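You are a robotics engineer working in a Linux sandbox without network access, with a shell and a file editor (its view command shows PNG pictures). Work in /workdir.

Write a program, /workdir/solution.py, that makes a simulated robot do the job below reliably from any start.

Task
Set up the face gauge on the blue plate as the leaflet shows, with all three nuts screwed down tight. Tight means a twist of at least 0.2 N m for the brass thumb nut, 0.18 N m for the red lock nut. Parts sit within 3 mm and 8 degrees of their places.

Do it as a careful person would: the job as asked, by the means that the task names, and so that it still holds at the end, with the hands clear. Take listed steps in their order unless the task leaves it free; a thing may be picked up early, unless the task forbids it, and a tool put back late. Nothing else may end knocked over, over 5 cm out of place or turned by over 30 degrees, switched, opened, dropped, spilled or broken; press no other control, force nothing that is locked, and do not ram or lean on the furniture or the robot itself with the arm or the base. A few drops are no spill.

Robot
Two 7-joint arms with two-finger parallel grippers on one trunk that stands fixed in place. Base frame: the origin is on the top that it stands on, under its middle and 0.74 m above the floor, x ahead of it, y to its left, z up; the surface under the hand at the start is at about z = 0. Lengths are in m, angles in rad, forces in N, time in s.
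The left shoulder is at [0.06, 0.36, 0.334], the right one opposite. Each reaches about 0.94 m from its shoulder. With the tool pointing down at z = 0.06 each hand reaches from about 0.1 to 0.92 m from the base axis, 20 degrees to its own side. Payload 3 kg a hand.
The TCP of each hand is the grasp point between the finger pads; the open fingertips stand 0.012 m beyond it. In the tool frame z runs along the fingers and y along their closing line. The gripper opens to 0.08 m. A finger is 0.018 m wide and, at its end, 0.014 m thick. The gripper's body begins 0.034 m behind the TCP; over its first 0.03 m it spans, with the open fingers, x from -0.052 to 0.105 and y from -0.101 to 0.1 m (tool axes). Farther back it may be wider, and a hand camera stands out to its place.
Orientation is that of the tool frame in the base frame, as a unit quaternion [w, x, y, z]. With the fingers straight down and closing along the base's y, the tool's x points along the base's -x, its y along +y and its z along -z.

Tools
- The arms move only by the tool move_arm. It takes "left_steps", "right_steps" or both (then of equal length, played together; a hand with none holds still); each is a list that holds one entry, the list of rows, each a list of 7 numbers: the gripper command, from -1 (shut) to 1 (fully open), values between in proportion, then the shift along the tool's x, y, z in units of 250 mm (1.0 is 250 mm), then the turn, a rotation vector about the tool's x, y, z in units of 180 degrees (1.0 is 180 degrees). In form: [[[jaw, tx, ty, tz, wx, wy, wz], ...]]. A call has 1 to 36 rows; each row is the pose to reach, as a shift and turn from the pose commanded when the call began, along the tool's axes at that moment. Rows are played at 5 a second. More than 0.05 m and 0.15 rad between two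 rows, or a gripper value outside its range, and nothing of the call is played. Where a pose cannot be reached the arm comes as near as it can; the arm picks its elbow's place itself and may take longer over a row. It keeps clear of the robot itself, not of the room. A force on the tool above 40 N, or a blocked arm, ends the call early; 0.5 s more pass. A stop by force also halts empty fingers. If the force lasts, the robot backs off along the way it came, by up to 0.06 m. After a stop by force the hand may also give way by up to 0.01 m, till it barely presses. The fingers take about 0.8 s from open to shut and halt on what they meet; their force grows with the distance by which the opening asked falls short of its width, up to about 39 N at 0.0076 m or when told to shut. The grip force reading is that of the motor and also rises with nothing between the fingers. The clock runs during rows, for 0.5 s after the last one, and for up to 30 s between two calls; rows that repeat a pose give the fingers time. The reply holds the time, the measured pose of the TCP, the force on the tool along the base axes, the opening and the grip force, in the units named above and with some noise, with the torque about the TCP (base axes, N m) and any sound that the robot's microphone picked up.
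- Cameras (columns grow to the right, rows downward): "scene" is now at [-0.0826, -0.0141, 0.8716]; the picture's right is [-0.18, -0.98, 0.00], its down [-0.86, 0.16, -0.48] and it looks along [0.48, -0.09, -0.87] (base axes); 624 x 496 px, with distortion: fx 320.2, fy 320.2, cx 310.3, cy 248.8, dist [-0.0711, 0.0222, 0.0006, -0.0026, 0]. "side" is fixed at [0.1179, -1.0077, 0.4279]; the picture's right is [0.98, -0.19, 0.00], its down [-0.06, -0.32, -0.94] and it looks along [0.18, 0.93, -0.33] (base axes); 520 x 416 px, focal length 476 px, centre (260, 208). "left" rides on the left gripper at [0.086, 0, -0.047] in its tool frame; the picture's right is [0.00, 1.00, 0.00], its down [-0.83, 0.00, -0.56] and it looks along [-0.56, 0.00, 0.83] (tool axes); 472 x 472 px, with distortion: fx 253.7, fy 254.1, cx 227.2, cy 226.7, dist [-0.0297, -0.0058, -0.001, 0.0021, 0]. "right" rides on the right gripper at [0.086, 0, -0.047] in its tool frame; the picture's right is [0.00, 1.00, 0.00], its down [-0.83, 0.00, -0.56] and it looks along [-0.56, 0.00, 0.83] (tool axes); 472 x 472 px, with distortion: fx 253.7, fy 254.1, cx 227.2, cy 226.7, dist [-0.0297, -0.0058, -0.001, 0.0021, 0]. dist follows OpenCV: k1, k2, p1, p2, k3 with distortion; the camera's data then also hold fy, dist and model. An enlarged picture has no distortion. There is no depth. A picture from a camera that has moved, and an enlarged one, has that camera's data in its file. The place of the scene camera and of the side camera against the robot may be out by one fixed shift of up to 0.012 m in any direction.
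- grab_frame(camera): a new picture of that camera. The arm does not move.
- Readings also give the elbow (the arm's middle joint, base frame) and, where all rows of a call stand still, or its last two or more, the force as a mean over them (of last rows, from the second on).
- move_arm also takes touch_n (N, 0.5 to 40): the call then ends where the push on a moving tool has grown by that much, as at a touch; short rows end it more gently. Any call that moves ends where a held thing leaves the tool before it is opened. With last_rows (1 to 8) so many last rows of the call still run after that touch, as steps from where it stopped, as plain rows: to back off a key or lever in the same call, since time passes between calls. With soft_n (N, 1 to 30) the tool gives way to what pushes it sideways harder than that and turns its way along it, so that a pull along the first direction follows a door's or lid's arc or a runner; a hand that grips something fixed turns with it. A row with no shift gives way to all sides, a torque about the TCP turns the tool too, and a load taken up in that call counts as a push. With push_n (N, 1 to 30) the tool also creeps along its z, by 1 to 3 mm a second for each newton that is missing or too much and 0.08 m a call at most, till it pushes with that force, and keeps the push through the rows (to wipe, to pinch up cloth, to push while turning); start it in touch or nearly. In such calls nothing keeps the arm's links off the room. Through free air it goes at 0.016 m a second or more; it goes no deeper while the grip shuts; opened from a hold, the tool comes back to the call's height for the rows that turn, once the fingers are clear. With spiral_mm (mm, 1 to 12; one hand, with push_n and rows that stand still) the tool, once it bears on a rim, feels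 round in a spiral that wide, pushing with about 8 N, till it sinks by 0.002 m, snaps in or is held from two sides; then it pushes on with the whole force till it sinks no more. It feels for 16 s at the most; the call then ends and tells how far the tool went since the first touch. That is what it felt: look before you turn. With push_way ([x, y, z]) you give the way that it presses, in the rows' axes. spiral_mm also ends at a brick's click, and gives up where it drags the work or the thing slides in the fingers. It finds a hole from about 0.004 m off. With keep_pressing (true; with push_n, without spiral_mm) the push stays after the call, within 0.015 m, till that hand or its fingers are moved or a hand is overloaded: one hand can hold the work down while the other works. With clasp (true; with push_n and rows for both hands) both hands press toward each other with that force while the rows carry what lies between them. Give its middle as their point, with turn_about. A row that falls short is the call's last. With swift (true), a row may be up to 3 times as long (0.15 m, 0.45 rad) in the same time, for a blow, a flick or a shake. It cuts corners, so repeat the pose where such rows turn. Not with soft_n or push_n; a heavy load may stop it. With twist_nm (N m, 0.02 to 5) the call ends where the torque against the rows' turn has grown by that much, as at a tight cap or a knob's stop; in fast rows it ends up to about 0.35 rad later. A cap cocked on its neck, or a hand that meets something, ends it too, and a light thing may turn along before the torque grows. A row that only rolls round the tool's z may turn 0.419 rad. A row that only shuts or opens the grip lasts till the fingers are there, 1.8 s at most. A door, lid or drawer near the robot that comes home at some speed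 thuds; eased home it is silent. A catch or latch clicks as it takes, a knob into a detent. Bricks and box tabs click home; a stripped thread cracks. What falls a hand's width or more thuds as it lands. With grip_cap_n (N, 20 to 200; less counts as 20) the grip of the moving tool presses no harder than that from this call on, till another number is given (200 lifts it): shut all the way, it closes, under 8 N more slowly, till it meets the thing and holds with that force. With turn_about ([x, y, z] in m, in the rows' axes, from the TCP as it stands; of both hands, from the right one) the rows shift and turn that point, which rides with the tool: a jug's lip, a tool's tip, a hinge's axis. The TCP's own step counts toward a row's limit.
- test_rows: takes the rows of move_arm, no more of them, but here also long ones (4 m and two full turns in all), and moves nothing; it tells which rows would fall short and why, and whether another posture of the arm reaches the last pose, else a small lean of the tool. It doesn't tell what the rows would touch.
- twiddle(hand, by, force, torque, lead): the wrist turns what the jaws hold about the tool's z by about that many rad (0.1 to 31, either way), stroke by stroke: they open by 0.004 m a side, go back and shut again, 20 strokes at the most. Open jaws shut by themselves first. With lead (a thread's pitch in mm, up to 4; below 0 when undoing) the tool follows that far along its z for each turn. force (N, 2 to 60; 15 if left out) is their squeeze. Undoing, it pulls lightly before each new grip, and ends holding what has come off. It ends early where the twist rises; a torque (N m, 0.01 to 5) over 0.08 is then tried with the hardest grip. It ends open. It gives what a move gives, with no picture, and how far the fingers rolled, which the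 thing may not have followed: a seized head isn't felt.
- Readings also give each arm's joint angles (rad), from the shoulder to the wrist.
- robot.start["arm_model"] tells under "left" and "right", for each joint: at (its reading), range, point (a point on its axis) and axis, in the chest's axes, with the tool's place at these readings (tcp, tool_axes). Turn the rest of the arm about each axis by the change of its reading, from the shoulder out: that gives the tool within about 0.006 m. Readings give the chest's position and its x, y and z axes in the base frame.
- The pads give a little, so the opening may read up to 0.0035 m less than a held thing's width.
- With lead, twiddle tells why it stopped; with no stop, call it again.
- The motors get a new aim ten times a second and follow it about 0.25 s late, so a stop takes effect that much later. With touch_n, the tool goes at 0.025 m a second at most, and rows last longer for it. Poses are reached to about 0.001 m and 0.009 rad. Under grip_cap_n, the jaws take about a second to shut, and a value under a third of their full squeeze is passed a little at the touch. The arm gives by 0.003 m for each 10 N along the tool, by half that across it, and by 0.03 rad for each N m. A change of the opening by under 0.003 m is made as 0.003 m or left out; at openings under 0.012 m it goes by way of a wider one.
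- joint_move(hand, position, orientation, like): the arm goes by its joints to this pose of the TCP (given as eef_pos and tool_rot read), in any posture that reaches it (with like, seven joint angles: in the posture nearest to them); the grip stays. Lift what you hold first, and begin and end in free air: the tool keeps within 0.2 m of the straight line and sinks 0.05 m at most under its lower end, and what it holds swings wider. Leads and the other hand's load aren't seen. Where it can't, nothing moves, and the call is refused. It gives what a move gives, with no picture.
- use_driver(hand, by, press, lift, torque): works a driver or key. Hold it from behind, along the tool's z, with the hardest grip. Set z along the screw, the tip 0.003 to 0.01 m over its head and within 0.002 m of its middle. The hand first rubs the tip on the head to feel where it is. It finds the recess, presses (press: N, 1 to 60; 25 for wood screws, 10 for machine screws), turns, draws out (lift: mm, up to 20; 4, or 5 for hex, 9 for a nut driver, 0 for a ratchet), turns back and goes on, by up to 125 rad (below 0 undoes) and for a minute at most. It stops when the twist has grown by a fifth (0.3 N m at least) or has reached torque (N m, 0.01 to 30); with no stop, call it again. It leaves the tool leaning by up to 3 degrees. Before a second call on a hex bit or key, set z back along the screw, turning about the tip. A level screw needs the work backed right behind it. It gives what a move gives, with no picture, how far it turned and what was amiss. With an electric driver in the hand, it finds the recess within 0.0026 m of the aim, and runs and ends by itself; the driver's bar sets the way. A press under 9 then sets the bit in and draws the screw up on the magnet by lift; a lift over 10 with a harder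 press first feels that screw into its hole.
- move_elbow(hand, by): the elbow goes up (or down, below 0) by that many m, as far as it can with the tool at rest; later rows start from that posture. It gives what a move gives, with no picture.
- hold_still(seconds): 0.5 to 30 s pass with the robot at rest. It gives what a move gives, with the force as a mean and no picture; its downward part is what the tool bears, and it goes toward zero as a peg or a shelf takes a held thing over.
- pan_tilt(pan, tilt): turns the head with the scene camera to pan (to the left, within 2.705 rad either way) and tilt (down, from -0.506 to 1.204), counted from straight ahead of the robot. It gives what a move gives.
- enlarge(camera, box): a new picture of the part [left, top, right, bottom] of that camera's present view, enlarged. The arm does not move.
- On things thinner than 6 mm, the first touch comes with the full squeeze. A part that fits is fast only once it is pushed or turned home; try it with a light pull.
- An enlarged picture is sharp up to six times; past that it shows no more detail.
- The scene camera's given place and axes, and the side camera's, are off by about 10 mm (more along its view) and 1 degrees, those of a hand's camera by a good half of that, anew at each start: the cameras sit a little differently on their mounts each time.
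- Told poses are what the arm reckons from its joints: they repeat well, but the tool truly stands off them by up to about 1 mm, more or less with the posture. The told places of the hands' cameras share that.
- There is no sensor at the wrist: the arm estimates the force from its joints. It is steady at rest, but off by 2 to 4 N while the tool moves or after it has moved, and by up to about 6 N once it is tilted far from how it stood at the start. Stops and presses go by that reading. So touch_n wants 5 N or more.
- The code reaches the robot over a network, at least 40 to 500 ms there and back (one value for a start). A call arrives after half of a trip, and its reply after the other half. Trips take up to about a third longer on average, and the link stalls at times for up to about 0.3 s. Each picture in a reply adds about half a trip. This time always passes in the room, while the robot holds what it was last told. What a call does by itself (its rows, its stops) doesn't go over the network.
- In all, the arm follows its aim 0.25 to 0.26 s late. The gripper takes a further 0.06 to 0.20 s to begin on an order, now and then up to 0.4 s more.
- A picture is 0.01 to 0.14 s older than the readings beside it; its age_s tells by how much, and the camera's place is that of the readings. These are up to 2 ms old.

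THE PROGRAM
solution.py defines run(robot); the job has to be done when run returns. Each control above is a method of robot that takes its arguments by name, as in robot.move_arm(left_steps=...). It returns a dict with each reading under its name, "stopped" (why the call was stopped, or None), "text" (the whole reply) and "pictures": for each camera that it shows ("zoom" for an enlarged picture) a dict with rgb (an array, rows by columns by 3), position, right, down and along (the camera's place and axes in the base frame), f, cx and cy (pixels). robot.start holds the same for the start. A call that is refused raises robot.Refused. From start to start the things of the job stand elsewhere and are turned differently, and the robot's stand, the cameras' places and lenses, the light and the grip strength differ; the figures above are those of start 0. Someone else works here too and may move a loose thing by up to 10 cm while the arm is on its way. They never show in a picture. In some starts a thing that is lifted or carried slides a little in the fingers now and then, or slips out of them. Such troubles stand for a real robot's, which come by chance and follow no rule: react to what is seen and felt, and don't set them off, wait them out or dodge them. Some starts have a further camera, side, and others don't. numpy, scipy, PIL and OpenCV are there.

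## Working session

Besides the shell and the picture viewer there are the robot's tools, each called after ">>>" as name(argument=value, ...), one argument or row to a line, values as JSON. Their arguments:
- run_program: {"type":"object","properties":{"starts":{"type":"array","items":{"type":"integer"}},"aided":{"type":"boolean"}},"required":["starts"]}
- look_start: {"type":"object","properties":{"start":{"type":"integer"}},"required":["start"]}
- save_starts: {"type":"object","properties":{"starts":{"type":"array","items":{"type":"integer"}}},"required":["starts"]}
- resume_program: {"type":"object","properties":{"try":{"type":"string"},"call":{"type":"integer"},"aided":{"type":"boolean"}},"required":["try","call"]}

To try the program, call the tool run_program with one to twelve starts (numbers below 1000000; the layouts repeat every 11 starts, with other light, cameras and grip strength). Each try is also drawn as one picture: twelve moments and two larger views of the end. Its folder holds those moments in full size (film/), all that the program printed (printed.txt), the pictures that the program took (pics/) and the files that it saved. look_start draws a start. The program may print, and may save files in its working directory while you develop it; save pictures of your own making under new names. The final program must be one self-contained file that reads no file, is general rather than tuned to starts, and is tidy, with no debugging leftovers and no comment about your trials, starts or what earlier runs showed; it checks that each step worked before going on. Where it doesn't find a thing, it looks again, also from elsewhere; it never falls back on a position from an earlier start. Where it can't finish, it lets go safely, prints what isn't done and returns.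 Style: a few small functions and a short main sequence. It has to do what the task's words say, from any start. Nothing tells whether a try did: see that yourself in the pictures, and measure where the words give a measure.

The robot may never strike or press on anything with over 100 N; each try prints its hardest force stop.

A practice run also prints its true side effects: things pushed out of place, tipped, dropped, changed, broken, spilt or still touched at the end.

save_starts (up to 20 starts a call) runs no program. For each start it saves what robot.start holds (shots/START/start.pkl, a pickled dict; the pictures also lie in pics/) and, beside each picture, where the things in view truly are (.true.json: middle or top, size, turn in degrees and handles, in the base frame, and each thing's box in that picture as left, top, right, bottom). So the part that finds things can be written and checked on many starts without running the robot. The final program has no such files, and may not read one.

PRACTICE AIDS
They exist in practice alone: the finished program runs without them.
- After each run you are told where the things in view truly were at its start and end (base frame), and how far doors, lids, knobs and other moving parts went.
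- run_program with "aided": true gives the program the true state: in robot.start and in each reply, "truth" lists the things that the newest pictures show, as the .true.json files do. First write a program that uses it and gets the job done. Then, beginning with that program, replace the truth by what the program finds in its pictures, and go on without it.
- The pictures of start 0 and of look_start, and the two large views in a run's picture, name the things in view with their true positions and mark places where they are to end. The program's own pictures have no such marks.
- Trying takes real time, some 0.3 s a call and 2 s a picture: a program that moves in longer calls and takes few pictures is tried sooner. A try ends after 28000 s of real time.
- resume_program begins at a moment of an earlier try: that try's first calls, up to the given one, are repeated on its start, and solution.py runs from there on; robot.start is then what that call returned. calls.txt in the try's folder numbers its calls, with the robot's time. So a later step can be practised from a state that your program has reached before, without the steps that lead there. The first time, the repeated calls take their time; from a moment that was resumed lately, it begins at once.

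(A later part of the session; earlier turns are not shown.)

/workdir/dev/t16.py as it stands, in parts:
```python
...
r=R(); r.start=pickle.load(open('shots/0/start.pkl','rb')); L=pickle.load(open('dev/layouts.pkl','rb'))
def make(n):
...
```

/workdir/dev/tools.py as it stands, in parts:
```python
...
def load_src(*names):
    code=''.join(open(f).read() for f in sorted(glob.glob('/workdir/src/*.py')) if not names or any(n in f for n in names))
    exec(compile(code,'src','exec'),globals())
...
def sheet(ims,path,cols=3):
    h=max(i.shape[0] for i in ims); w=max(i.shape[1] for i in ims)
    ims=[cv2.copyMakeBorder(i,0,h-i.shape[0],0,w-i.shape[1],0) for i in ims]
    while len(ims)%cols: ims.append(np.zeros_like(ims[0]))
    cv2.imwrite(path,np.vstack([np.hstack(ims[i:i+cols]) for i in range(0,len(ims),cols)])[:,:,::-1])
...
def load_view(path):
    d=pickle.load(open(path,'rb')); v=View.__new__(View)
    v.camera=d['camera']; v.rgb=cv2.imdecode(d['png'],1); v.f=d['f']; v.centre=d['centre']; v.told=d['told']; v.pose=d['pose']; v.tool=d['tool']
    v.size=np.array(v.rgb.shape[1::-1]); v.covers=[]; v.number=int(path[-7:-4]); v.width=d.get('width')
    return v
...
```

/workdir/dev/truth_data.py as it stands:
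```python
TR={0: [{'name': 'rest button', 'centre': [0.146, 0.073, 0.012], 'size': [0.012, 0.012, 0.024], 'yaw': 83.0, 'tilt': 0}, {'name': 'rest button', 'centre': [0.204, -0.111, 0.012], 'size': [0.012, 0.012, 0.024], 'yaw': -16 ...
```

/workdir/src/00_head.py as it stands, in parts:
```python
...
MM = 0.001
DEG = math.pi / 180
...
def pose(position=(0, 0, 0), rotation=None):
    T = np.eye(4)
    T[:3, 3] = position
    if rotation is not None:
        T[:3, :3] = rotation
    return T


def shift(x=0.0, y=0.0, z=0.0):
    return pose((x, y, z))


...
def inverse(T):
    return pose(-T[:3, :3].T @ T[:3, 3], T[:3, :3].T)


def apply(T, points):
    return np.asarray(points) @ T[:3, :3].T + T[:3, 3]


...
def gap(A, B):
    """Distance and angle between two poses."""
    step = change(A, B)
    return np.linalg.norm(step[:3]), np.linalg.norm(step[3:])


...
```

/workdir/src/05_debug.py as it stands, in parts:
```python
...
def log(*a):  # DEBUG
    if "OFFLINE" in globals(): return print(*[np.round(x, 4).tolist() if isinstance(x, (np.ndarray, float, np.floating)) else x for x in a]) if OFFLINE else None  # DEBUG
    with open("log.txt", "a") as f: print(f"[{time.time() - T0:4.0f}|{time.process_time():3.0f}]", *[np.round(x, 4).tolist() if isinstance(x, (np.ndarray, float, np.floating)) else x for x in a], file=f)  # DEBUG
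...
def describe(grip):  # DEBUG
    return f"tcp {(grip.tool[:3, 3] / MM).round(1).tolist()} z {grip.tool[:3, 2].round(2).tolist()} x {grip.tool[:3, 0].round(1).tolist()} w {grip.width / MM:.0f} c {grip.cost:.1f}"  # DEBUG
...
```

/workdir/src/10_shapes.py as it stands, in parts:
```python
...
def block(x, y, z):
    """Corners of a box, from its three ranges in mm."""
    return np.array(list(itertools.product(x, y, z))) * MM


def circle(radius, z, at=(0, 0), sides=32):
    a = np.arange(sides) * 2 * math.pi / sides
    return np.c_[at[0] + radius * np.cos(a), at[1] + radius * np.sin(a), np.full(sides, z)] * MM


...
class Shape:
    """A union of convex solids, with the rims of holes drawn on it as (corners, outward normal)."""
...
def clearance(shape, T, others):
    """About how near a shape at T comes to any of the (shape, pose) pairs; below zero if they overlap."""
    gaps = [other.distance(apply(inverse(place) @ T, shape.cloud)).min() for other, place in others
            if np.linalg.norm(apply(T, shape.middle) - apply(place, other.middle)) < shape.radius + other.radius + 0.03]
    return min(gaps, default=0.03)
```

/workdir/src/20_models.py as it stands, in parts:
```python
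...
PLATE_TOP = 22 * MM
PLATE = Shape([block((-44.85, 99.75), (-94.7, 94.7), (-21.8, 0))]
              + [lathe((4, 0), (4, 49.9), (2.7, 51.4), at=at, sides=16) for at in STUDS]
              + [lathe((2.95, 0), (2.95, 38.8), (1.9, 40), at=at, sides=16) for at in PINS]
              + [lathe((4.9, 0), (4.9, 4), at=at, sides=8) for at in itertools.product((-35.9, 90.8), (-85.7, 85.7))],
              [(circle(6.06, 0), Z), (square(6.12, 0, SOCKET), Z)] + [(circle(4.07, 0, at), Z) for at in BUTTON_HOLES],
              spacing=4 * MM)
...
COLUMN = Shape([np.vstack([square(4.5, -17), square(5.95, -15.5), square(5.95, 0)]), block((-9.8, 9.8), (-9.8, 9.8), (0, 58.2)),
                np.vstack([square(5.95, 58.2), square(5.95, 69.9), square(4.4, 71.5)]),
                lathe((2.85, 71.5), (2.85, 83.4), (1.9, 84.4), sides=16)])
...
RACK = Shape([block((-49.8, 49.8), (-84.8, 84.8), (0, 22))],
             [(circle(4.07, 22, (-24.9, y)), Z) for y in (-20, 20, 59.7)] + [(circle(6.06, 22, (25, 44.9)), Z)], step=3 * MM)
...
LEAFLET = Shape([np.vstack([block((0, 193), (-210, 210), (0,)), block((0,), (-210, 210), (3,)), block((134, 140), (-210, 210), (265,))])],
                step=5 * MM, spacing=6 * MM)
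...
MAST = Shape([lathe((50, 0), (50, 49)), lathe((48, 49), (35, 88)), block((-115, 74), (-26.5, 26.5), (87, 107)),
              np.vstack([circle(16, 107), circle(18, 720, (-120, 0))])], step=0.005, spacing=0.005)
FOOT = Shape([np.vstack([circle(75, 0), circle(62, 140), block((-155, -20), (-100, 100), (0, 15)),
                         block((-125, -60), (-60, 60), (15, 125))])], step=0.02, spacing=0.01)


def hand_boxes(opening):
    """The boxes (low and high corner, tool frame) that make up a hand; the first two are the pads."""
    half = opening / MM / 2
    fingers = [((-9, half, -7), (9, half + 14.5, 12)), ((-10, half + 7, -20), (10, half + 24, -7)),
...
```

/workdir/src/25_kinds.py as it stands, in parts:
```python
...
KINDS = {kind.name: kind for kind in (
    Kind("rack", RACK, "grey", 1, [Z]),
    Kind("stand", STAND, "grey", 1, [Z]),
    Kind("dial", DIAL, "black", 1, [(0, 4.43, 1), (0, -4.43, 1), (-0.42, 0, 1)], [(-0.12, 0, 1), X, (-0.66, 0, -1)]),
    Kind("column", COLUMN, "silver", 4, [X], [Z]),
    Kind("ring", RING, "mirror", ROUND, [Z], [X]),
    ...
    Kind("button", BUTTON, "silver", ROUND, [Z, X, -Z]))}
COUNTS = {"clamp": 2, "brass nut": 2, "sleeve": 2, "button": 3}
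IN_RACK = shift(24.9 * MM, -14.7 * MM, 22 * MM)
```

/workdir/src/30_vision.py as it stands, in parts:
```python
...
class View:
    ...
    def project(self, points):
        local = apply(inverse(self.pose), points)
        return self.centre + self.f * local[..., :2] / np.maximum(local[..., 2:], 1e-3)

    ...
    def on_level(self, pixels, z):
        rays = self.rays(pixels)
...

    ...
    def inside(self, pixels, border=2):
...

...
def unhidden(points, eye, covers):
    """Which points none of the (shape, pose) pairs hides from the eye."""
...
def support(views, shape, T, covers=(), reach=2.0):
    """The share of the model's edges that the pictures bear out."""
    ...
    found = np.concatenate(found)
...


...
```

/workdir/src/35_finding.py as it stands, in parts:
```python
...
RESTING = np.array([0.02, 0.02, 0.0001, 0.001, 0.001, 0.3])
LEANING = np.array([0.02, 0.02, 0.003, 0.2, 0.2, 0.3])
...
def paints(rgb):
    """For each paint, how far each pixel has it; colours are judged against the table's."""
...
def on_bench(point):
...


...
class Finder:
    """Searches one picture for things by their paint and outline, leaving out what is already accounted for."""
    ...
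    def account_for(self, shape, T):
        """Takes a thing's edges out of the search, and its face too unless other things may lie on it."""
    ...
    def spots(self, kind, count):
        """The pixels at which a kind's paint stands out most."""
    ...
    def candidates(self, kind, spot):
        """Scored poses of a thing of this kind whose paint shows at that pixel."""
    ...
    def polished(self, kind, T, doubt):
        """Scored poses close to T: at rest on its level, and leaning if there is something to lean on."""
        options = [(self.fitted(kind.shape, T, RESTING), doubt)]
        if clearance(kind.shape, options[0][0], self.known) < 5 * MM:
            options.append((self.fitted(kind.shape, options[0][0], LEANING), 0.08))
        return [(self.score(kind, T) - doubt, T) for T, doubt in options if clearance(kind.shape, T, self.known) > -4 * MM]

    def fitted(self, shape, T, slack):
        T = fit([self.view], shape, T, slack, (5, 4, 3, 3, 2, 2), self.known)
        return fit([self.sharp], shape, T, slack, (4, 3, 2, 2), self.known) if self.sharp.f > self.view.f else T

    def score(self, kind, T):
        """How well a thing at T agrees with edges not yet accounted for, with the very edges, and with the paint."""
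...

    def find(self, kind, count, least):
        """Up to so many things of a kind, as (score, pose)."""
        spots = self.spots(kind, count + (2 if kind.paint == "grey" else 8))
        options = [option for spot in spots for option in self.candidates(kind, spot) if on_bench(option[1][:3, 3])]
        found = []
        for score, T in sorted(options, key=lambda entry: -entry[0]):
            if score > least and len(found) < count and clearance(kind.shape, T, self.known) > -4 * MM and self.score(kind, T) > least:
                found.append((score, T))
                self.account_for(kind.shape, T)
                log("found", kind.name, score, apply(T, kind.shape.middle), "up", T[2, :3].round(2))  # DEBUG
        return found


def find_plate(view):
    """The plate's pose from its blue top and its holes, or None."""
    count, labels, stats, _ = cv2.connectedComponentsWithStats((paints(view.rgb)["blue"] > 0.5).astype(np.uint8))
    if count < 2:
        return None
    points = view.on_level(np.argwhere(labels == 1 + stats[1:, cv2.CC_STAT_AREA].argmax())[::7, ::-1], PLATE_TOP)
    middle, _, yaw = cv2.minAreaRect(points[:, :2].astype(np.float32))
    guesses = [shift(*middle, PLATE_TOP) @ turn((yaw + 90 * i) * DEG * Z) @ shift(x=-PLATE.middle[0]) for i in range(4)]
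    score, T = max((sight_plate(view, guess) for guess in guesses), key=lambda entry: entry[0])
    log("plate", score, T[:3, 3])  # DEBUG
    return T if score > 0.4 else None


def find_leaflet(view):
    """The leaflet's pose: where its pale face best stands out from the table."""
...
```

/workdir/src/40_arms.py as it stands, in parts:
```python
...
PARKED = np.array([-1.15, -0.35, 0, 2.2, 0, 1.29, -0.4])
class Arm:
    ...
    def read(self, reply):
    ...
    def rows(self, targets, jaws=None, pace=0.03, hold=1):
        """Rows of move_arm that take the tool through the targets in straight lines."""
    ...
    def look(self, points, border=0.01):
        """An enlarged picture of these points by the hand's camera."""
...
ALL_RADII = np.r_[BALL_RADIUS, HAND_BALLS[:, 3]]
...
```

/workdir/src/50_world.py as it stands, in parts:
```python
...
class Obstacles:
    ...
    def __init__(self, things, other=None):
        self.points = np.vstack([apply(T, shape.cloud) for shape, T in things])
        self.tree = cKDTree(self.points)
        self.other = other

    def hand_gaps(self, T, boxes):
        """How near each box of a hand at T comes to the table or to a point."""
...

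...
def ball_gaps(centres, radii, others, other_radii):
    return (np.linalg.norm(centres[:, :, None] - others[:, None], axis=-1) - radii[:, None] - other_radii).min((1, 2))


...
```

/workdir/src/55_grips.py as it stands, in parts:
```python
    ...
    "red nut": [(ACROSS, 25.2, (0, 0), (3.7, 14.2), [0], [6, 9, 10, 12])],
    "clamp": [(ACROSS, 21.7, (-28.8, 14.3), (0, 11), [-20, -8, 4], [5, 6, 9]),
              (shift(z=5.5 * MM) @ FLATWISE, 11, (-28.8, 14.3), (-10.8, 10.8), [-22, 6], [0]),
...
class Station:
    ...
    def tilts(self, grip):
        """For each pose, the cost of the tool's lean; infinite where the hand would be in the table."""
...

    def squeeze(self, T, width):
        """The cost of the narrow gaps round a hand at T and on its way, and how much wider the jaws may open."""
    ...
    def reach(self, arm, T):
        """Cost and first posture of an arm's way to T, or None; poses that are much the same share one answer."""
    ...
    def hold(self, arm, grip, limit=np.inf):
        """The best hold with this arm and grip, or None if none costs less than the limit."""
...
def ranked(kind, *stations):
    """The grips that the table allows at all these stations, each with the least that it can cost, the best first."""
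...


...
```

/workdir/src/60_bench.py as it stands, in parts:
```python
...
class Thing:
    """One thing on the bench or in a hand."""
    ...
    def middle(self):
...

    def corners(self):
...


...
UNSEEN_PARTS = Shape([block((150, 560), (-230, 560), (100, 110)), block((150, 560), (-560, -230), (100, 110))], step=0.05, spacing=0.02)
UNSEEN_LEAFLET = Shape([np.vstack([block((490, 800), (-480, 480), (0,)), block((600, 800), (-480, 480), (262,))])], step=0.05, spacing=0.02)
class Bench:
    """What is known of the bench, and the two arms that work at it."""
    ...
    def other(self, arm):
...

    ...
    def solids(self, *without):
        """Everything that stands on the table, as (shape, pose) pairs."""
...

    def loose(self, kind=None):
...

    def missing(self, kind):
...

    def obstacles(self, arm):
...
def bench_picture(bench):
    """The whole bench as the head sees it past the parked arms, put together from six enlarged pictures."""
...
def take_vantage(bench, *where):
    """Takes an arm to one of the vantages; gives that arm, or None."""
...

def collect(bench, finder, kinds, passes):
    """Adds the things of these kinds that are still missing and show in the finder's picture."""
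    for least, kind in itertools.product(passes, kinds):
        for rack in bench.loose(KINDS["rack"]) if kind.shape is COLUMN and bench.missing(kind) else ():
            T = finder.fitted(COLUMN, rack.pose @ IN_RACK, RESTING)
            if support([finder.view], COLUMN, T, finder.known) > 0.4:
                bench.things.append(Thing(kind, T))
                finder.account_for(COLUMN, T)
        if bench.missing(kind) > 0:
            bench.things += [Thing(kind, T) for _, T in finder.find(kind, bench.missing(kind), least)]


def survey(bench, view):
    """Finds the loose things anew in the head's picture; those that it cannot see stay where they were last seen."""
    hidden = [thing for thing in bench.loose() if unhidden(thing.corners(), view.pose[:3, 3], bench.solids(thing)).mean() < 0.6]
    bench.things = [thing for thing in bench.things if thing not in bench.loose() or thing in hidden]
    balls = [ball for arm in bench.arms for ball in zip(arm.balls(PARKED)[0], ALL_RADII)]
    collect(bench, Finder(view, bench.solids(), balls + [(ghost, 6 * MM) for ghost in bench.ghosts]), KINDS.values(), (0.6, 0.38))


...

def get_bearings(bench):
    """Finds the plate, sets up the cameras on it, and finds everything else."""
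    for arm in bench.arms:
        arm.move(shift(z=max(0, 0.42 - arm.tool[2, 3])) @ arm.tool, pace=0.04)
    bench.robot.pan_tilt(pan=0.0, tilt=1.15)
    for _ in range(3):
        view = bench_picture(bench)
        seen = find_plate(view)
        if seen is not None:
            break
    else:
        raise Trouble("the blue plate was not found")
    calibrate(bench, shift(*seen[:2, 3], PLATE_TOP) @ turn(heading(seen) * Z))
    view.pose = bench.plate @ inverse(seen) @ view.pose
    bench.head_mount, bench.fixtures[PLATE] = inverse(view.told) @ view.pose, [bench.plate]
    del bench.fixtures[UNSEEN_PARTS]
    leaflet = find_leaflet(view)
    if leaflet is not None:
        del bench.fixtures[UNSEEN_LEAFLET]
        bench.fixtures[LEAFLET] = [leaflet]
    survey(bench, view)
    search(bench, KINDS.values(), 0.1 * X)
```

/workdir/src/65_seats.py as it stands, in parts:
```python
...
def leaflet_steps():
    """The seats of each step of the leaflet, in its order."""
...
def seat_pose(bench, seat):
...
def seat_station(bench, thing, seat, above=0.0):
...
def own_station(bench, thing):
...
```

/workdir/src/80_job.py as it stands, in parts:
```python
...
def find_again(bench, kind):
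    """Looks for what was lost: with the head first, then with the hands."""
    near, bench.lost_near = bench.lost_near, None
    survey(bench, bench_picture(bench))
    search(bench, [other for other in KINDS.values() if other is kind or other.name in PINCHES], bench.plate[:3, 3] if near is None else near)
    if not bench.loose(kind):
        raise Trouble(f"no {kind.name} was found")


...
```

View /workdir/view/a.png

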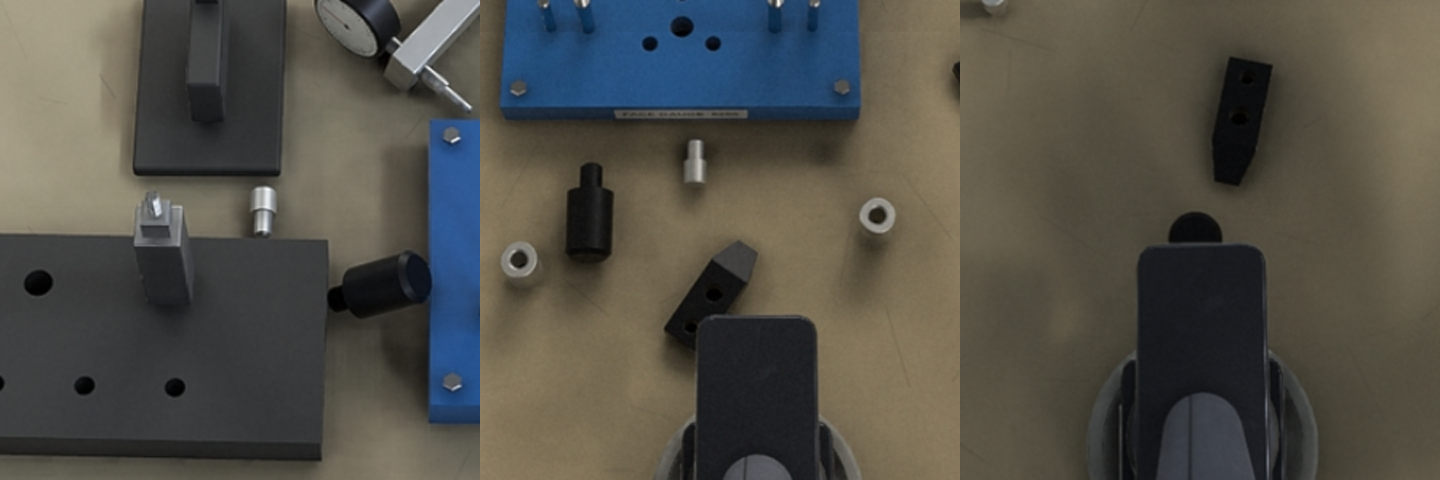

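```bash
cd /workdir && export OMP_NUM_THREADS=1 && python - <<'E'
s=open('src/20_models.py').read()
s=s.replace('''                         block((-125, -60), (-60, 60), (15, 125))])], step=0.02, spacing=0.01)
''','''                         block((-125, -60), (-60, 60), (15, 125))])], step=0.02, spacing=0.01)
# The robot will not come closer than this to its own mast and feet, or with one arm to the other.
GUARD = 28 * MM
GUARDED = {MAST: Shape(MAST.solids + [np.vstack([circle(44, 0), circle(44, 107), circle(46, 720, (-120, 0))])], step=0.01, spacing=0.005),
           FOOT: Shape([(FOOT.corners[:, None] + circle(GUARD / MM, 0, sides=8)).reshape(-1, 3)], step=0.02, spacing=0.01)}
''')
open('src/20_models.py','w').write(s)
s=open('src/50_world.py').read()
s=s.replace("np.vstack([apply(T, shape.cloud) for shape, T in things])","np.vstack([apply(T, GUARDED.get(shape, shape).cloud) for shape, T in things])")
s=s.replace("""    return (np.linalg.norm(centres[:, :, None] - others[:, None], axis=-1) - radii[:, None] - other_radii).min((1, 2))""",
"""    return (np.linalg.norm(centres[:, :, None] - others[:, None], axis=-1) - radii[:, None] - other_radii).min((1, 2)) - GUARD""")
open('src/50_world.py','w').write(s)
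E
cat > dev/t27.py <<'E'
__name__='x'; exec(open('dev/t16.py').read())
print([len(v.cloud) for v in GUARDED.values()])
def diag(n,name,near,upto):
    b=make(n)
    for step in leaflet_steps()[:upto]:
        for seat in step:
            th=b.loose(seat.kind)[0]; th.pose=seat_pose(b,seat); th.seated=True
    seat=leaflet_steps()[upto][0]; th=min(b.loose(KINDS[name]),key=lambda t:np.linalg.norm(t.middle()[:2]-near))
    src,tg=own_station(b,th),seat_station(b,th,seat); rows=[]
    for least,g in ranked(th.kind,src):
        tl=src.tilts(g)
        for i in np.flatnonzero(np.isfinite(tl)):
            T=src.poses[i]@g.tool; boxes=hand_boxes(g.width+4.5*MM); boxes[0,0,1],boxes[1,1,1]=g.width/2,-g.width/2
            gaps=src.obstacles[b.arms[0]].hand_gaps(T,boxes); sq=src.squeeze(T,g.width)[0]
            rows.append((-min(gaps[:2].min()+1.2*MM,gaps[2:].min()),gaps.argmin(),sq,g,T))
    rows.sort(key=lambda r:(r[2],r[0]))
    for r_ in rows[:14]:
        T=r_[4]; print(round(-r_[0]*1000,1),r_[1],round(r_[2],1),describe(r_[3]),'toolz',T[:3,2].round(2),[ (lambda h:h and round(float(h[0]),1))(src.reach(a,T)) for a in b.arms],[(lambda h:h and round(float(h.cost),1))(tg.hold(a,r_[3])) for a in b.arms])
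diag(0,'button',(0.353,0.063),0); print(); diag(3,'clamp',(0.105,0.02),4)
E
python dev/t27.py
```

```text
[17877, 3120]
0.5 0 inf tcp [-7.5, 0.0, 12.0] z [1.0, 0.0, 0.0] x [0.0, 0.0, -1.0] w 12 c 3.1 toolz [ 0.  0. -1.] [4.5, 4.5] [None, None]
0.0 0 inf tcp [-7.5, 0.0, 14.0] z [1.0, 0.0, 0.0] x [0.0, 0.0, -1.0] w 12 c 4.4 toolz [ 0.  0. -1.] [4.5, 4.5] [None, None]
-0.5 0 inf tcp [-7.5, 0.0, 10.0] z [1.0, 0.0, 0.0] x [0.0, 0.0, -1.0] w 12 c 2.3 toolz [ 0.  0. -1.] [4.5, 4.5] [None, None]
-0.5 0 inf tcp [-7.5, 0.0, 10.0] z [1.0, 0.0, 0.0] x [0.0, 0.0, -1.0] w 12 c 2.3 toolz [ 0.  0. -1.] [4.5, 4.5] [None, None]
-1.3 0 inf tcp [-7.5, 0.0, 8.0] z [1.0, 0.0, 0.0] x [0.0, 0.0, -1.0] w 12 c 1.6 toolz [ 0.  0. -1.] [4.5, 4.5] [None, None]
-1.5 1 inf tcp [7.5, 0.0, 8.0] z [-1.0, 0.0, -0.0] x [-0.0, 0.0, 1.0] w 12 c 1.6 toolz [-0. -0. -1.] [3.2, 3.2] [None, None]
-1.5 1 inf tcp [7.5, 0.0, 10.0] z [-1.0, 0.0, -0.0] x [-0.0, 0.0, 1.0] w 12 c 2.3 toolz [-0. -0. -1.] [3.2, 3.2] [None, None]
-1.5 1 inf tcp [7.5, 0.0, 10.0] z [-1.0, 0.0, -0.0] x [-0.0, 0.0, 1.0] w 12 c 2.3 toolz [-0. -0. -1.] [3.2, 3.2] [None, None]
-1.5 10 inf tcp [7.5, 0.0, 12.0] z [-1.0, 0.0, -0.0] x [-0.0, 0.0, 1.0] w 12 c 3.1 toolz [-0. -0. -1.] [3.2, 3.2] [None, None]
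-1.5 10 inf tcp [7.5, 0.0, 14.0] z [-1.0, 0.0, -0.0] x [-0.0, 0.0, 1.0] w 12 c 4.4 toolz [-0. -0. -1.] [3.2, 3.2] [None, None]
-2.4 0 inf tcp [-7.5, 0.0, 6.0] z [1.0, 0.0, 0.0] x [0.0, 0.0, -1.0] w 12 c 1.3 toolz [ 0.  0. -1.] [4.5, 4.5] [None, None]
-2.4 1 inf tcp [7.5, 0.0, 6.0] z [-1.0, 0.0, -0.0] x [-0.0, 0.0, 1.0] w 12 c 1.3 toolz [-0. -0. -1.] [3.2, 3.2] [None, None]
-2.4 0 inf tcp [-7.5, 0.0, 6.0] z [1.0, 0.0, 0.0] x [0.0, 0.0, -1.0] w 12 c 1.3 toolz [ 0.  0. -1.] [4.5, 4.5] [None, None]
-2.4 1 inf tcp [7.5, 0.0, 6.0] z [-1.0, 0.0, -0.0] x [-0.0, 0.0, 1.0] w 12 c 1.3 toolz [-0. -0. -1.] [3.2, 3.2] [None, None]

2.7 11 inf tcp [-17.5, 0.0, 17.1] z [-0.71, 0.0, -0.71] x [-0.7, 0.0, 0.7] w 22 c 2.9 toolz [-0.59  0.4  -0.71] [0.6, 0.9] [6.3, 8.5]
1.0 7 inf tcp [-4.3, 0.0, 15.5] z [-0.5, 0.0, -0.87] x [-0.9, 0.0, 0.5] w 22 c 1.1 toolz [-0.41  0.28 -0.87] [0.6, 0.9] [1.5, 2.5]
0.9 11 inf tcp [4.3, 0.0, 17.5] z [-0.5, 0.0, -0.87] x [-0.9, 0.0, 0.5] w 22 c 1.6 toolz [-0.41  0.28 -0.87] [0.5, 0.8] [1.6, 2.6]
0.3 11 inf tcp [7.7, 0.0, 15.5] z [-0.5, 0.0, -0.87] x [-0.9, 0.0, 0.5] w 22 c 1.1 toolz [-0.41  0.28 -0.87] [0.5, 0.8] [3.1, 4.3]
0.3 11 inf tcp [-5.5, 0.0, 17.1] z [-0.71, 0.0, -0.71] x [-0.7, 0.0, 0.7] w 22 c 2.5 toolz [-0.59  0.4  -0.71] [0.7, 1.1] [None, None]
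-0.6 7 inf tcp [6.5, 0.0, 17.1] z [-0.71, 0.0, -0.71] x [-0.7, 0.0, 0.7] w 22 c 2.4 toolz [-0.59  0.4  -0.71] [0.9, 1.3] [None, None]
-3.0 7 inf tcp [-7.7, 0.0, 17.5] z [-0.5, 0.0, -0.87] x [-0.9, 0.0, 0.5] w 22 c 1.7 toolz [-0.41  0.28 -0.87] [0.6, 0.9] [1.6, 2.3]
-3.2 7 inf tcp [9.8, 0.0, 15.2] z [-0.26, 0.0, -0.97] x [-1.0, 0.0, 0.3] w 22 c 0.9 toolz [-0.21  0.15 -0.97] [0.7, 1.9] [0.6, 1.0]
-3.5 10 inf tcp [9.8, 0.0, 15.2] z [-0.26, 0.0, -0.97] x [1.0, 0.0, -0.3] w 22 c 0.9 toolz [-0.21  0.15 -0.97] [0.9, 0.8] [2.0, 1.5]
-7.2 7 inf tcp [5.9, 0.0, 16.2] z [-0.26, 0.0, -0.97] x [-1.0, 0.0, 0.3] w 22 c 0.9 toolz [-0.21  0.15 -0.97] [0.8, 1.9] [0.7, 1.0]
-7.2 7 inf tcp [5.9, 0.0, 16.2] z [-0.26, 0.0, -0.97] x [1.0, 0.0, -0.3] w 22 c 0.9 toolz [-0.21  0.15 -0.97] [0.9, 0.8] [2.1, 1.5]
-9.4 7 inf tcp [-16.2, 0.0, 15.5] z [-0.5, 0.0, -0.87] x [-0.9, 0.0, 0.5] w 22 c 1.4 toolz [-0.41  0.28 -0.87] [0.7, 1.1] [1.6, 2.3]
-11.2 7 inf tcp [2.1, 0.0, 17.3] z [-0.26, 0.0, -0.97] x [-1.0, 0.0, 0.3] w 22 c 0.9 toolz [-0.21  0.15 -0.97] [0.8, 1.9] [0.7, 1.0]
-11.2 7 inf tcp [2.1, -0.0, 17.3] z [-0.26, 0.0, -0.97] x [1.0, 0.0, -0.3] w 22 c 0.9 toolz [-0.21  0.15 -0.97] [0.9, 0.8] [2.1, 1.5]
```

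```bash
cd /workdir && export OMP_NUM_THREADS=1 && cat > dev/t28.py <<'E'
__name__='x'; exec(open('dev/t16.py').read())
b=make(0)
for t in b.things: print(t.kind.name,t.middle().round(3),t.pose[2,:3].round(2))
E
python dev/t28.py; cat dev/mklayouts.py; cat dev/t11.py
```

```text
rack [0.283 0.117 0.011] [0. 0. 1.]
stand [0.424 0.09  0.025] [-0.  0.  1.]
column [0.307 0.101 0.056] [0. 0. 1.]
ring [ 0.447 -0.402  0.008] [-0.  0.  1.]
clamp [ 0.138 -0.066  0.006] [ 0. -0.  1.]
clamp [ 0.474 -0.174  0.005] [0. 0. 1.]
pilot [0.309 0.01  0.018] [ 0.8  -0.04  0.6 ]
red nut [ 0.415 -0.319  0.008] [-0.  0.  1.]
brass nut [ 0.321 -0.401  0.008] [-0. -0.  1.]
brass nut [ 0.175 -0.157  0.008] [ 0. -0.  1.]
button [ 0.204 -0.111  0.012] [-0.  0.  1.]
button [0.147 0.073 0.012] [0. 0. 1.]
dial [ 0.462 -0.019  0.015] [ 0.   -0.98  0.22]
sleeve [ 0.289 -0.276  0.014] [-0. -0.  1.]
sleeve [0.349 0.065 0.014] [ 0. -0.  1.]
button [0.353 0.063 0.006] [-1.  0.  0.]
# detected poses of the 11 layouts -> dev/layouts.pkl
exec(open('/workdir/dev/tools.py').read()); load_src(); exec(open('dev/truth_data.py').read())
OFFLINE=False
class R: pass
r=R(); r.start=pickle.load(open('shots/0/start.pkl','rb')); out={}
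for n in range(110,121):
    b=Bench(r); v=load_views(9,n)[1]
    for a in b.arms: a.joints=PARKED
    T=find_plate(v); st=[t for t in TR[n%11] if t['name']=='dial stand'][0]['centre']; P=shift(st[0]-.13,st[1]-.2,PLATE_TOP); v.pose=P@inverse(T)@v.pose
    del b.fixtures[UNSEEN_PARTS],b.fixtures[UNSEEN_LEAFLET]; b.fixtures[PLATE]=[P]; b.fixtures[LEAFLET]=[find_leaflet(v)]
    survey(b,v); out[n%11]=dict(plate=P,leaflet=b.fixtures[LEAFLET][0],things=[(t.kind.name,t.pose) for t in b.things]); print(n,len(b.things),[(t.kind.name,round(math.acos(t.pose[2,2])/DEG)) for t in b.things if t.pose[2,2]<0.99])
pickle.dump(out,open('dev/layouts.pkl','wb'))
exec(open('/workdir/dev/tools.py').read()); load_src(); exec(open('dev/truth_data.py').read())
OFFLINE=False
class R: pass
r=R(); r.start=pickle.load(open('shots/0/start.pkl','rb')); arms=[Arm(r,n) for n in ('left','right')]
PARKED = np.array([-1.15, -0.35, 0, 2.2, 0, 1.29, -0.4])
balls=[b for a in arms for b in zip(a.balls(PARKED)[0],ALL_RADII)]
NAME={'rest button':'button','centring pilot':'pilot','green-banded ring':'ring','riser sleeve':'sleeve','strap clamp':'clamp','square column':'column','dial gauge':'dial','brass thumb nut':'brass nut','red lock nut':'red nut','dial stand':'stand'}
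ims=[]
for n in map(int,sys.argv[2:]):
    t0=time.time(); v=load_views(int(sys.argv[1]),n)[1]
    T=find_plate(v); st=[t for t in TR[n%11] if t['name']=='dial stand'][0]['centre']; P=shift(st[0]-.13,st[1]-.2,PLATE_TOP); v.pose=P@inverse(T)@v.pose
    Lf=find_leaflet(v)
    known=[(MAST,np.eye(4))]+[(FOOT,a.foot) for a in arms]+[(PLATE,P),(LEAFLET,Lf)]
    F=Finder(v,known,balls); out=[]; tm={}
    for least,(name,kind) in itertools.product((0.6,0.35),KINDS.items()):
        miss=COUNTS.get(name,1)-sum(k==name for k,*_ in out)
        if not miss: continue
        if name=='column':
            T=fit([v],COLUMN,[T for k,_,T in out if k=='rack'][0]@IN_RACK,RESTING,(4,3,2),F.known); out.append((name,1,T)); F.account_for(COLUMN,T); continue
        res=F.find(kind,miss,least)
        out+=[(name,s,T) for s,T in res]; tm[name]=tm.get(name,[])+[round(float(s),2) for s,_ in res]
    C=[(k,apply(T,KINDS[k].shape.middle),T,s) for k,s,T in out]; errs=[]; used=set()
    for t in TR[n%11]:
        if t['name'] not in NAME: continue
        m=[(np.linalg.norm(c[:2]-t['centre'][:2]),i,c,T) for i,(k,c,T,s) in enumerate(C) if k==NAME[t['name']]]
        d,i,c,T=min(m,key=lambda e:e[0]) if m else (1,0,0,0)
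        if d>0.015: errs.append(('MISS',t['name'],t['centre'])); continue
        tilt=math.acos(T[2,2])/DEG; used.add(i)
        if d>0.006 or abs(tilt-t['tilt'])>8: errs.append((t['name'],t['centre'],c.round(3).tolist(),round(tilt),t['tilt']))
    errs+=[('FALSE',k,c.round(3).tolist(),round(float(s),2)) for i,(k,c,T,s) in enumerate(C) if i not in used and k!='rack']
    print(n,round(time.time()-t0),'s',' '.join(','.join(str(int(100*x)) for x in l) for l in tm.values()),errs)
    ims.append(overlay(v,F.known,zoom=1))
sheet([i[:800,150:1200] for i in ims[:4]],'view/a%d.png'%(n%2),2)
```

```bash
cd /workdir && export OMP_NUM_THREADS=1 && python - <<'E'
def sub(f,a,b):
    s=open(f).read(); assert s.count(a)==1,(f,a,s.count(a)); open(f,'w').write(s.replace(a,b))
f='src/35_finding.py'
s=open(f).read(); i=s.index("    def find(self, kind, count, least):"); j=s.index("def find_plate")
s=s[:i]+'''    def best(self, kind, T):
        """Score and pose of the best match close to T."""
        return max(self.polished(kind, T, 0), key=lambda option: option[0], default=(0, T))

    def find(self, wanted, least):
        """Things as (kind, pose), up to the wanted number of each kind; where kinds compete for a spot, the best match has it."""
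        options = [(score, kind, T) for kind, count in wanted.items()
                   for spot in self.spots(kind, count + (2 if kind.paint == "grey" else 8))
                   for score, T in self.candidates(kind, spot) if score > least and on_bench(T[:3, 3])]
        found = []
        for score, kind, T in sorted(options, key=lambda option: -option[0]):
            if sum(kind is other for other, _ in found) < wanted[kind] and self.has_room(kind, T) and self.score(kind, T) > least:
                found.append((kind, T))
                self.account_for(kind.shape, T)
                log("found", kind.name, score, apply(T, kind.shape.middle), "up", T[2, :3].round(2))  # DEBUG
        return found


'''+s[j:]
open(f,'w').write(s)
sub(f,'''        if clearance(kind.shape, options[0][0], self.known) < 5 * MM:
            options.append((self.fitted(kind.shape, options[0][0], LEANING), 0.08))
        return [(self.score(kind, T) - doubt, T) for T, doubt in options if clearance(kind.shape, T, self.known) > -4 * MM]
''','''        if clearance(kind.shape, options[0][0], self.known) < 5 * MM:
            options.append((self.fitted(kind.shape, options[0][0], LEANING), 0.08))
        return [(self.score(kind, T) - doubt, T) for T, doubt in options if self.has_room(kind, T)]

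    def has_room(self, kind, T):
        """Whether a thing at T keeps out of all that is known; an upright one may be in a hole or on a post."""
        holders = (PLATE, RACK, COLUMN) if T[2, 2] > 0.97 else ()
        return clearance(kind.shape, T, [solid for solid in self.known if solid[0] not in holders]) > -4 * MM
''')
sub('src/25_kinds.py','''COUNTS = {''','''LOOKALIKES = [[KINDS[name] for name in names] for names in (
    ["rack"], ["stand"], ["dial"], ["column"], ["ring"], ["clamp", "pilot"], ["red nut"], ["brass nut"], ["sleeve", "button"])]
COUNTS = {''')
f='src/60_bench.py'
s=open(f).read(); i=s.index("def collect("); j=s.index("def get_bearings")
s=s[:i]+'''def collect(bench, finder, passes):
    """Adds the things that are missing and show in the finder's picture, the surest first."""
    for least, kinds in itertools.product(passes, LOOKALIKES):
        column = KINDS["column"]
        for rack in bench.loose(KINDS["rack"]) if column in kinds and bench.missing(column) else ():
            T = finder.fitted(COLUMN, rack.pose @ IN_RACK, RESTING)
            if support([finder.view], COLUMN, T, finder.known) > 0.4:
                bench.things.append(Thing(column, T))
                finder.account_for(COLUMN, T)
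        wanted = {kind: bench.missing(kind) for kind in kinds if bench.missing(kind)}
        bench.things += [Thing(kind, T) for kind, T in finder.find(wanted, least)]


def survey(bench, view, passes):
    """Forgets the loose things that a picture should show and does not, then looks in it for all that is missing."""
    balls = [ball for arm in bench.arms if arm.name != view.camera for ball in zip(arm.balls(arm.joints)[0], ALL_RADII)]
    eye, loose = view.pose[:3, 3], sorted(bench.loose(), key=lambda thing: -thing.shape.radius)
    shown = [thing for thing in loose if view.inside(view.project(thing.corners()), 10).all()
             and unhidden(thing.corners(), eye, bench.solids(thing) + view.covers).mean() > 0.6]
    finder = Finder(view, bench.solids(*shown), balls + [(ghost, 6 * MM) for ghost in bench.ghosts if view.camera == "scene"])
    for thing in shown:
        score, T = finder.best(thing.kind, thing.pose)
        log("check", thing.kind.name, score, gap(T, thing.pose)[0])  # DEBUG
        if score > 0.45:
            thing.pose = T if gap(T, thing.pose)[0] > 2 * MM else thing.pose
            finder.account_for(thing.shape, T)
        else:
            bench.things.remove(thing)
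    collect(bench, finder, passes)


def search(bench, kinds, near):
    """Looks over the bench with the hands' cameras, from near a point outward, till nothing of these kinds is missing."""
    points = [np.array([x, y, 0.02]) for x in (0.12, 0.3, 0.48) for y in (-0.4, -0.2, 0, 0.2, 0.4) if x > 0.2 or abs(y) < 0.3]
    points += [np.array([0, y, 0.02]) for y in (-0.15, 0.15)]
    for point in sorted(points, key=lambda point: np.linalg.norm(point - near)):
        if not any(bench.missing(kind) for kind in kinds):
            return
        arm = take_vantage(bench, bench.arms, point, 0.27, np.arange(8) * math.pi / 4, (0, 0.5, -0.25))
        if arm:
            survey(bench, arm.look(point, border=0.13), [0.52])


'''+s[j:]
s=s.replace("    survey(bench, view)\n","    survey(bench, view, (0.6, 0.38))\n")
open(f,'w').write(s)
sub('src/80_job.py',"survey(bench, bench_picture(bench))","survey(bench, bench_picture(bench), (0.6, 0.38))")
sub('src/55_grips.py',"(0, 11), [-20, -8, 4], [5, 6, 9])","(0, 11), [-20, -8, 4, 12], [5, 6, 9])")
E
cat > dev/t11.py <<'E'
# detector test: python dev/t11.py RUN START...   (writes dev/lay_N.pkl)
exec(open('/workdir/dev/tools.py').read()); load_src(); exec(open('dev/truth_data.py').read())
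OFFLINE=False
class R: pass
r=R(); r.start=pickle.load(open('shots/0/start.pkl','rb'))
NAME={'rest button':'button','centring pilot':'pilot','green-banded ring':'ring','riser sleeve':'sleeve','strap clamp':'clamp','square column':'column','dial gauge':'dial','brass thumb nut':'brass nut','red lock nut':'red nut','dial stand':'stand'}
for n in map(int,sys.argv[2:]):
    t0=time.time(); b=Bench(r); v=load_view(glob.glob(f'runs/{int(sys.argv[1]):03d}_start{n}/view_001.pkl')[0])
    for a in b.arms: a.joints=PARKED
    LOG=[]; log=lambda *a:LOG.append(a)
    T=find_plate(v); st=[t for t in TR[n%11] if t['name']=='dial stand'][0]['centre']; P=shift(st[0]-.13,st[1]-.2,PLATE_TOP); v.pose=P@inverse(T)@v.pose
    del b.fixtures[UNSEEN_PARTS],b.fixtures[UNSEEN_LEAFLET]; b.fixtures[PLATE]=[P]; b.fixtures[LEAFLET]=[find_leaflet(v)]
    survey(b,v,(0.6,0.38)); t1=time.time()-t0
    pickle.dump(dict(plate=P,leaflet=b.fixtures[LEAFLET][0],things=[(t.kind.name,t.pose) for t in b.things]),open(f'dev/lay_{n%11}.pkl','wb'))
    errs=[]; used=set()
    for t in TR[n%11]:
        if t['name'] not in NAME: continue
        d,th=min([(np.linalg.norm(x.middle()[:2]-t['centre'][:2]),x) for x in b.loose(KINDS[NAME[t['name']]])],key=lambda e:e[0],default=(1,0))
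        if d>0.015: errs.append(('MISS',t['name'],t['centre'])); continue
        tilt=math.acos(np.clip(th.pose[2,2],-1,1))/DEG; used.add(th)
        if d>0.006 or abs(tilt-t['tilt'])>8: errs.append((t['name'],t['centre'],th.middle().round(3).tolist(),round(tilt),t['tilt']))
    errs+=[('FALSE',x.kind.name,x.middle().round(3).tolist()) for x in b.things if x not in used and x.kind.name!='rack']
    found=' '.join(f"{a[1][:2]}{int(100*a[2])}" for a in LOG if a[0]=='found'); LOG.clear(); survey(b,v,[])
    print(n,round(t1),'s',found,errs,'recheck low:',[(a[1],round(float(a[2]),2)) for a in LOG if a[0]=='check' and a[2]<0.55])
E
(python dev/t11.py 9 110 111 112 113 114 115 > /tmp/a.txt 2>&1 &) ; python dev/t11.py 9 116 117 118 119 120; python dev/t11.py 13 10; sleep 8; cat /tmp/a.txt
```

```text
116 24 s ra89 st76 di75 cl88 cl85 pi85 re80 br79 br77 bu73 sl71 sl69 bu69 ri66 bu55 [] recheck low: []
117 22 s ra86 st72 di69 cl90 pi84 cl79 re85 br82 br81 bu77 bu75 sl75 sl71 bu66 ri67 [] recheck low: []
118 21 s ra89 st74 di69 ri60 cl89 cl87 pi81 re85 br80 br80 bu78 sl74 bu72 sl69 bu63 [] recheck low: []
119 21 s ra85 st71 di74 cl84 cl80 pi77 re81 br79 br76 sl75 bu73 sl72 bu72 bu69 ri70 [] recheck low: []
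120 24 s ra86 st69 di67 cl82 cl80 pi68 re81 br78 br78 sl79 sl74 bu68 bu65 ri55 bu58 [] recheck low: []
10 21 s ra90 st76 di70 ri63 cl85 cl83 pi70 re85 br81 br79 sl76 sl76 bu71 bu61 bu59 [] recheck low: []
110 29 s ra88 st71 ri70 cl85 cl83 pi68 re85 br82 br81 bu63 bu62 di72 bu55 [('rest button', [0.353, 0.063, 0.006], [0.352, 0.062, 0.012], 0, 90), ('MISS', 'riser sleeve', [0.29, -0.276, 0.014]), ('MISS', 'riser sleeve', [0.382, -0.468, 0.014])] recheck low: [('button', 0.54)]
111 20 s ra90 st74 di67 cl90 pi81 cl79 re85 br83 br81 sl80 sl75 bu64 ri69 bu56 bu51 [] recheck low: [('button', 0.53)]
112 23 s ra88 st74 di74 cl90 cl88 pi84 re82 br81 br78 sl72 bu72 bu67 bu61 ri39 sl70 [('MISS', 'green-banded ring', [0.275, -0.127, 0.008]), ('FALSE', 'ring', [0.26, -0.124, 0.008])] recheck low: [('ring', 0.4)]
113 21 s ra83 st75 di71 ri72 cl79 cl75 pi72 re81 br82 br80 sl75 sl73 bu62 bu55 bu47 [] recheck low: [('button', 0.55), ('button', 0.5)]
114 20 s ra89 st74 di64 ri66 cl86 pi82 cl80 re84 br79 br78 bu81 sl69 sl69 bu60 bu56 [] recheck low: []
115 19 s ra87 st75 di64 ri69 cl83 cl81 pi66 re80 br82 br80 bu76 sl67 sl62 bu60 bu59 [] recheck low: []
```

```bash
cd /workdir && export OMP_NUM_THREADS=1 && cat > dev/t29.py <<'E'
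exec(open('/workdir/dev/tools.py').read()); load_src(); exec(open('dev/truth_data.py').read())
ims=[]
for n,pts in ((110,[(0.29,-0.276),(0.382,-0.468),(0.353,0.063)]),(112,[(0.275,-0.127)])):
    v=load_view(glob.glob(f'runs/009_start{n}/view_001.pkl')[0]); L=pickle.load(open(f'dev/lay_{n%11}.pkl','rb'))
    v.pose=L['plate']@inverse(find_plate(v))@v.pose; P=paints(v.rgb)
    for p in pts:
        c=v.project(np.r_[p,0.01]).astype(int); r=70; w=np.s_[c[1]-r:c[1]+r,c[0]-r:c[0]+r]
        ims.append(np.vstack([cv2.resize(x,None,fx=2.5,fy=2.5,interpolation=cv2.INTER_CUBIC) for x in (v.rgb[w],np.dstack([(P['silver'][w]*255).astype(np.uint8)]*3))]))
sheet(ims,'view/a.png',4)
E
python dev/t29.py
```

```text
plate 0.8225 [0.3045, -0.1186, 0.0302]
plate 0.829 [0.2921, 0.0923, 0.0198]
```

View /workdir/view/a.png

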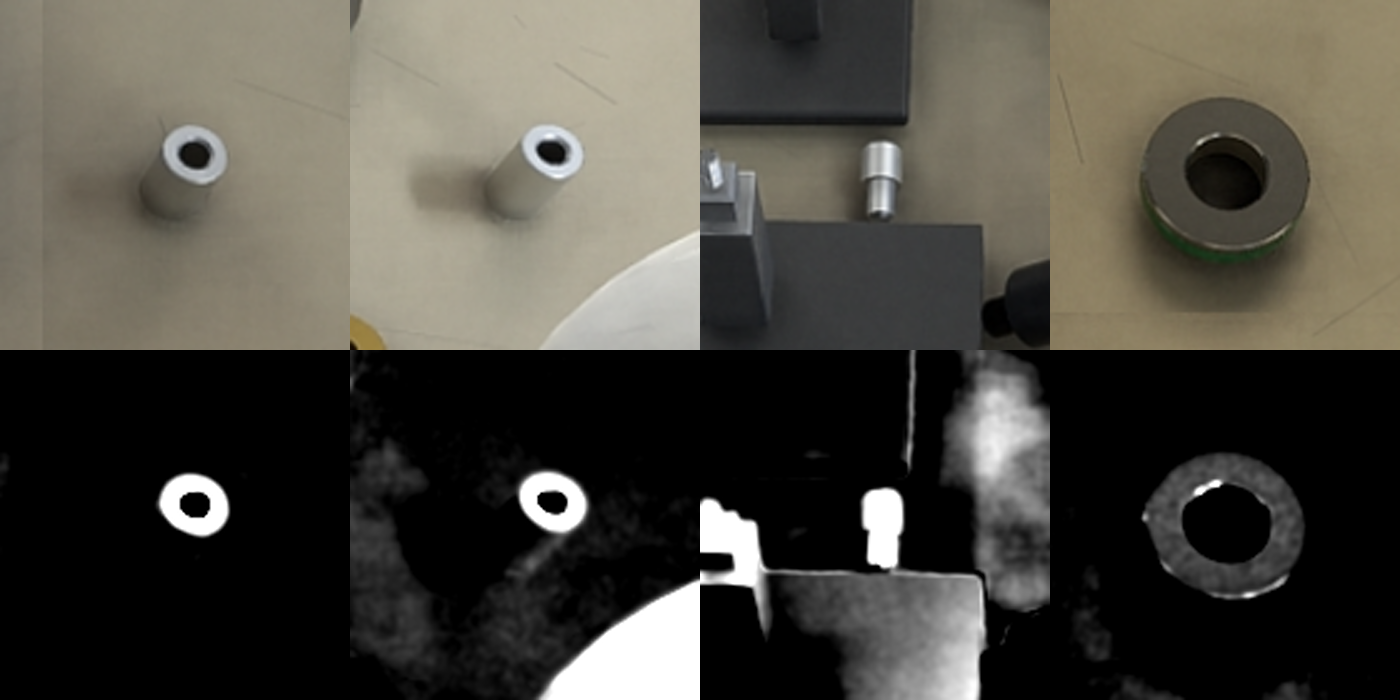

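```bash
cd /workdir && export OMP_NUM_THREADS=1 && cat > dev/t30.py <<'E'
exec(open('/workdir/dev/tools.py').read()); load_src(); exec(open('dev/truth_data.py').read())
OFFLINE=False
class R: pass
r=R(); r.start=pickle.load(open('shots/0/start.pkl','rb'))
n=110; b=Bench(r); v=load_view(glob.glob(f'runs/009_start{n}/view_001.pkl')[0]); L=pickle.load(open(f'dev/lay_{n%11}.pkl','rb'))
v.pose=L['plate']@inverse(find_plate(v))@v.pose
del b.fixtures[UNSEEN_PARTS],b.fixtures[UNSEEN_LEAFLET]; b.fixtures[PLATE]=[L['plate']]; b.fixtures[LEAFLET]=[L['leaflet']]
b.things=[Thing(KINDS[k],T) for k,T in L['things']]
F=Finder(v,b.solids(),[ball for arm in b.arms for ball in zip(arm.balls(PARKED)[0],ALL_RADII)])
im=F.view.rgb.copy(); im[F.open==0]//=3
for i,s in enumerate(F.spots(KINDS['sleeve'],20)):
    cv2.putText(im,str(i),tuple(map(int,s+[8,0])),0,0.6,(255,0,0),2); print(i,F.view.on_level(s,0.027).round(3),[round(float(x),2) for x,_ in F.candidates(KINDS['sleeve'],s)])
sheet([im],'view/a.png',1)
E
python dev/t30.py
```

```text
0 [0.061 0.263 0.027] []
1 [0.577 0.479 0.027] [0.16, 0.16]
2 [ 0.061 -0.263  0.027] []
3 [ 0.242 -0.133  0.027] []
4 [ 0.242 -0.082  0.027] []
5 [0.381 0.553 0.027] []
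6 [ 0.242 -0.122  0.027] []
7 [ 0.242 -0.111  0.027] []
8 [0.578 0.554 0.027] []
9 [ 0.242 -0.094  0.027] []
10 [ 0.291 -0.273  0.027] [0.77, 0.47, 0.46]
11 [ 0.384 -0.466  0.027] [0.73, 0.44, 0.43]
12 [0.348 0.478 0.027] []
13 [0.375 0.028 0.027] []
14 [0.28  0.037 0.027] []
15 [ 0.286 -0.283  0.027] [0.77]
16 [0.292 0.038 0.027] []
17 [0.269 0.036 0.027] []
18 [ 0.475 -0.405  0.027] []
19 [0.227 0.003 0.027] []
```

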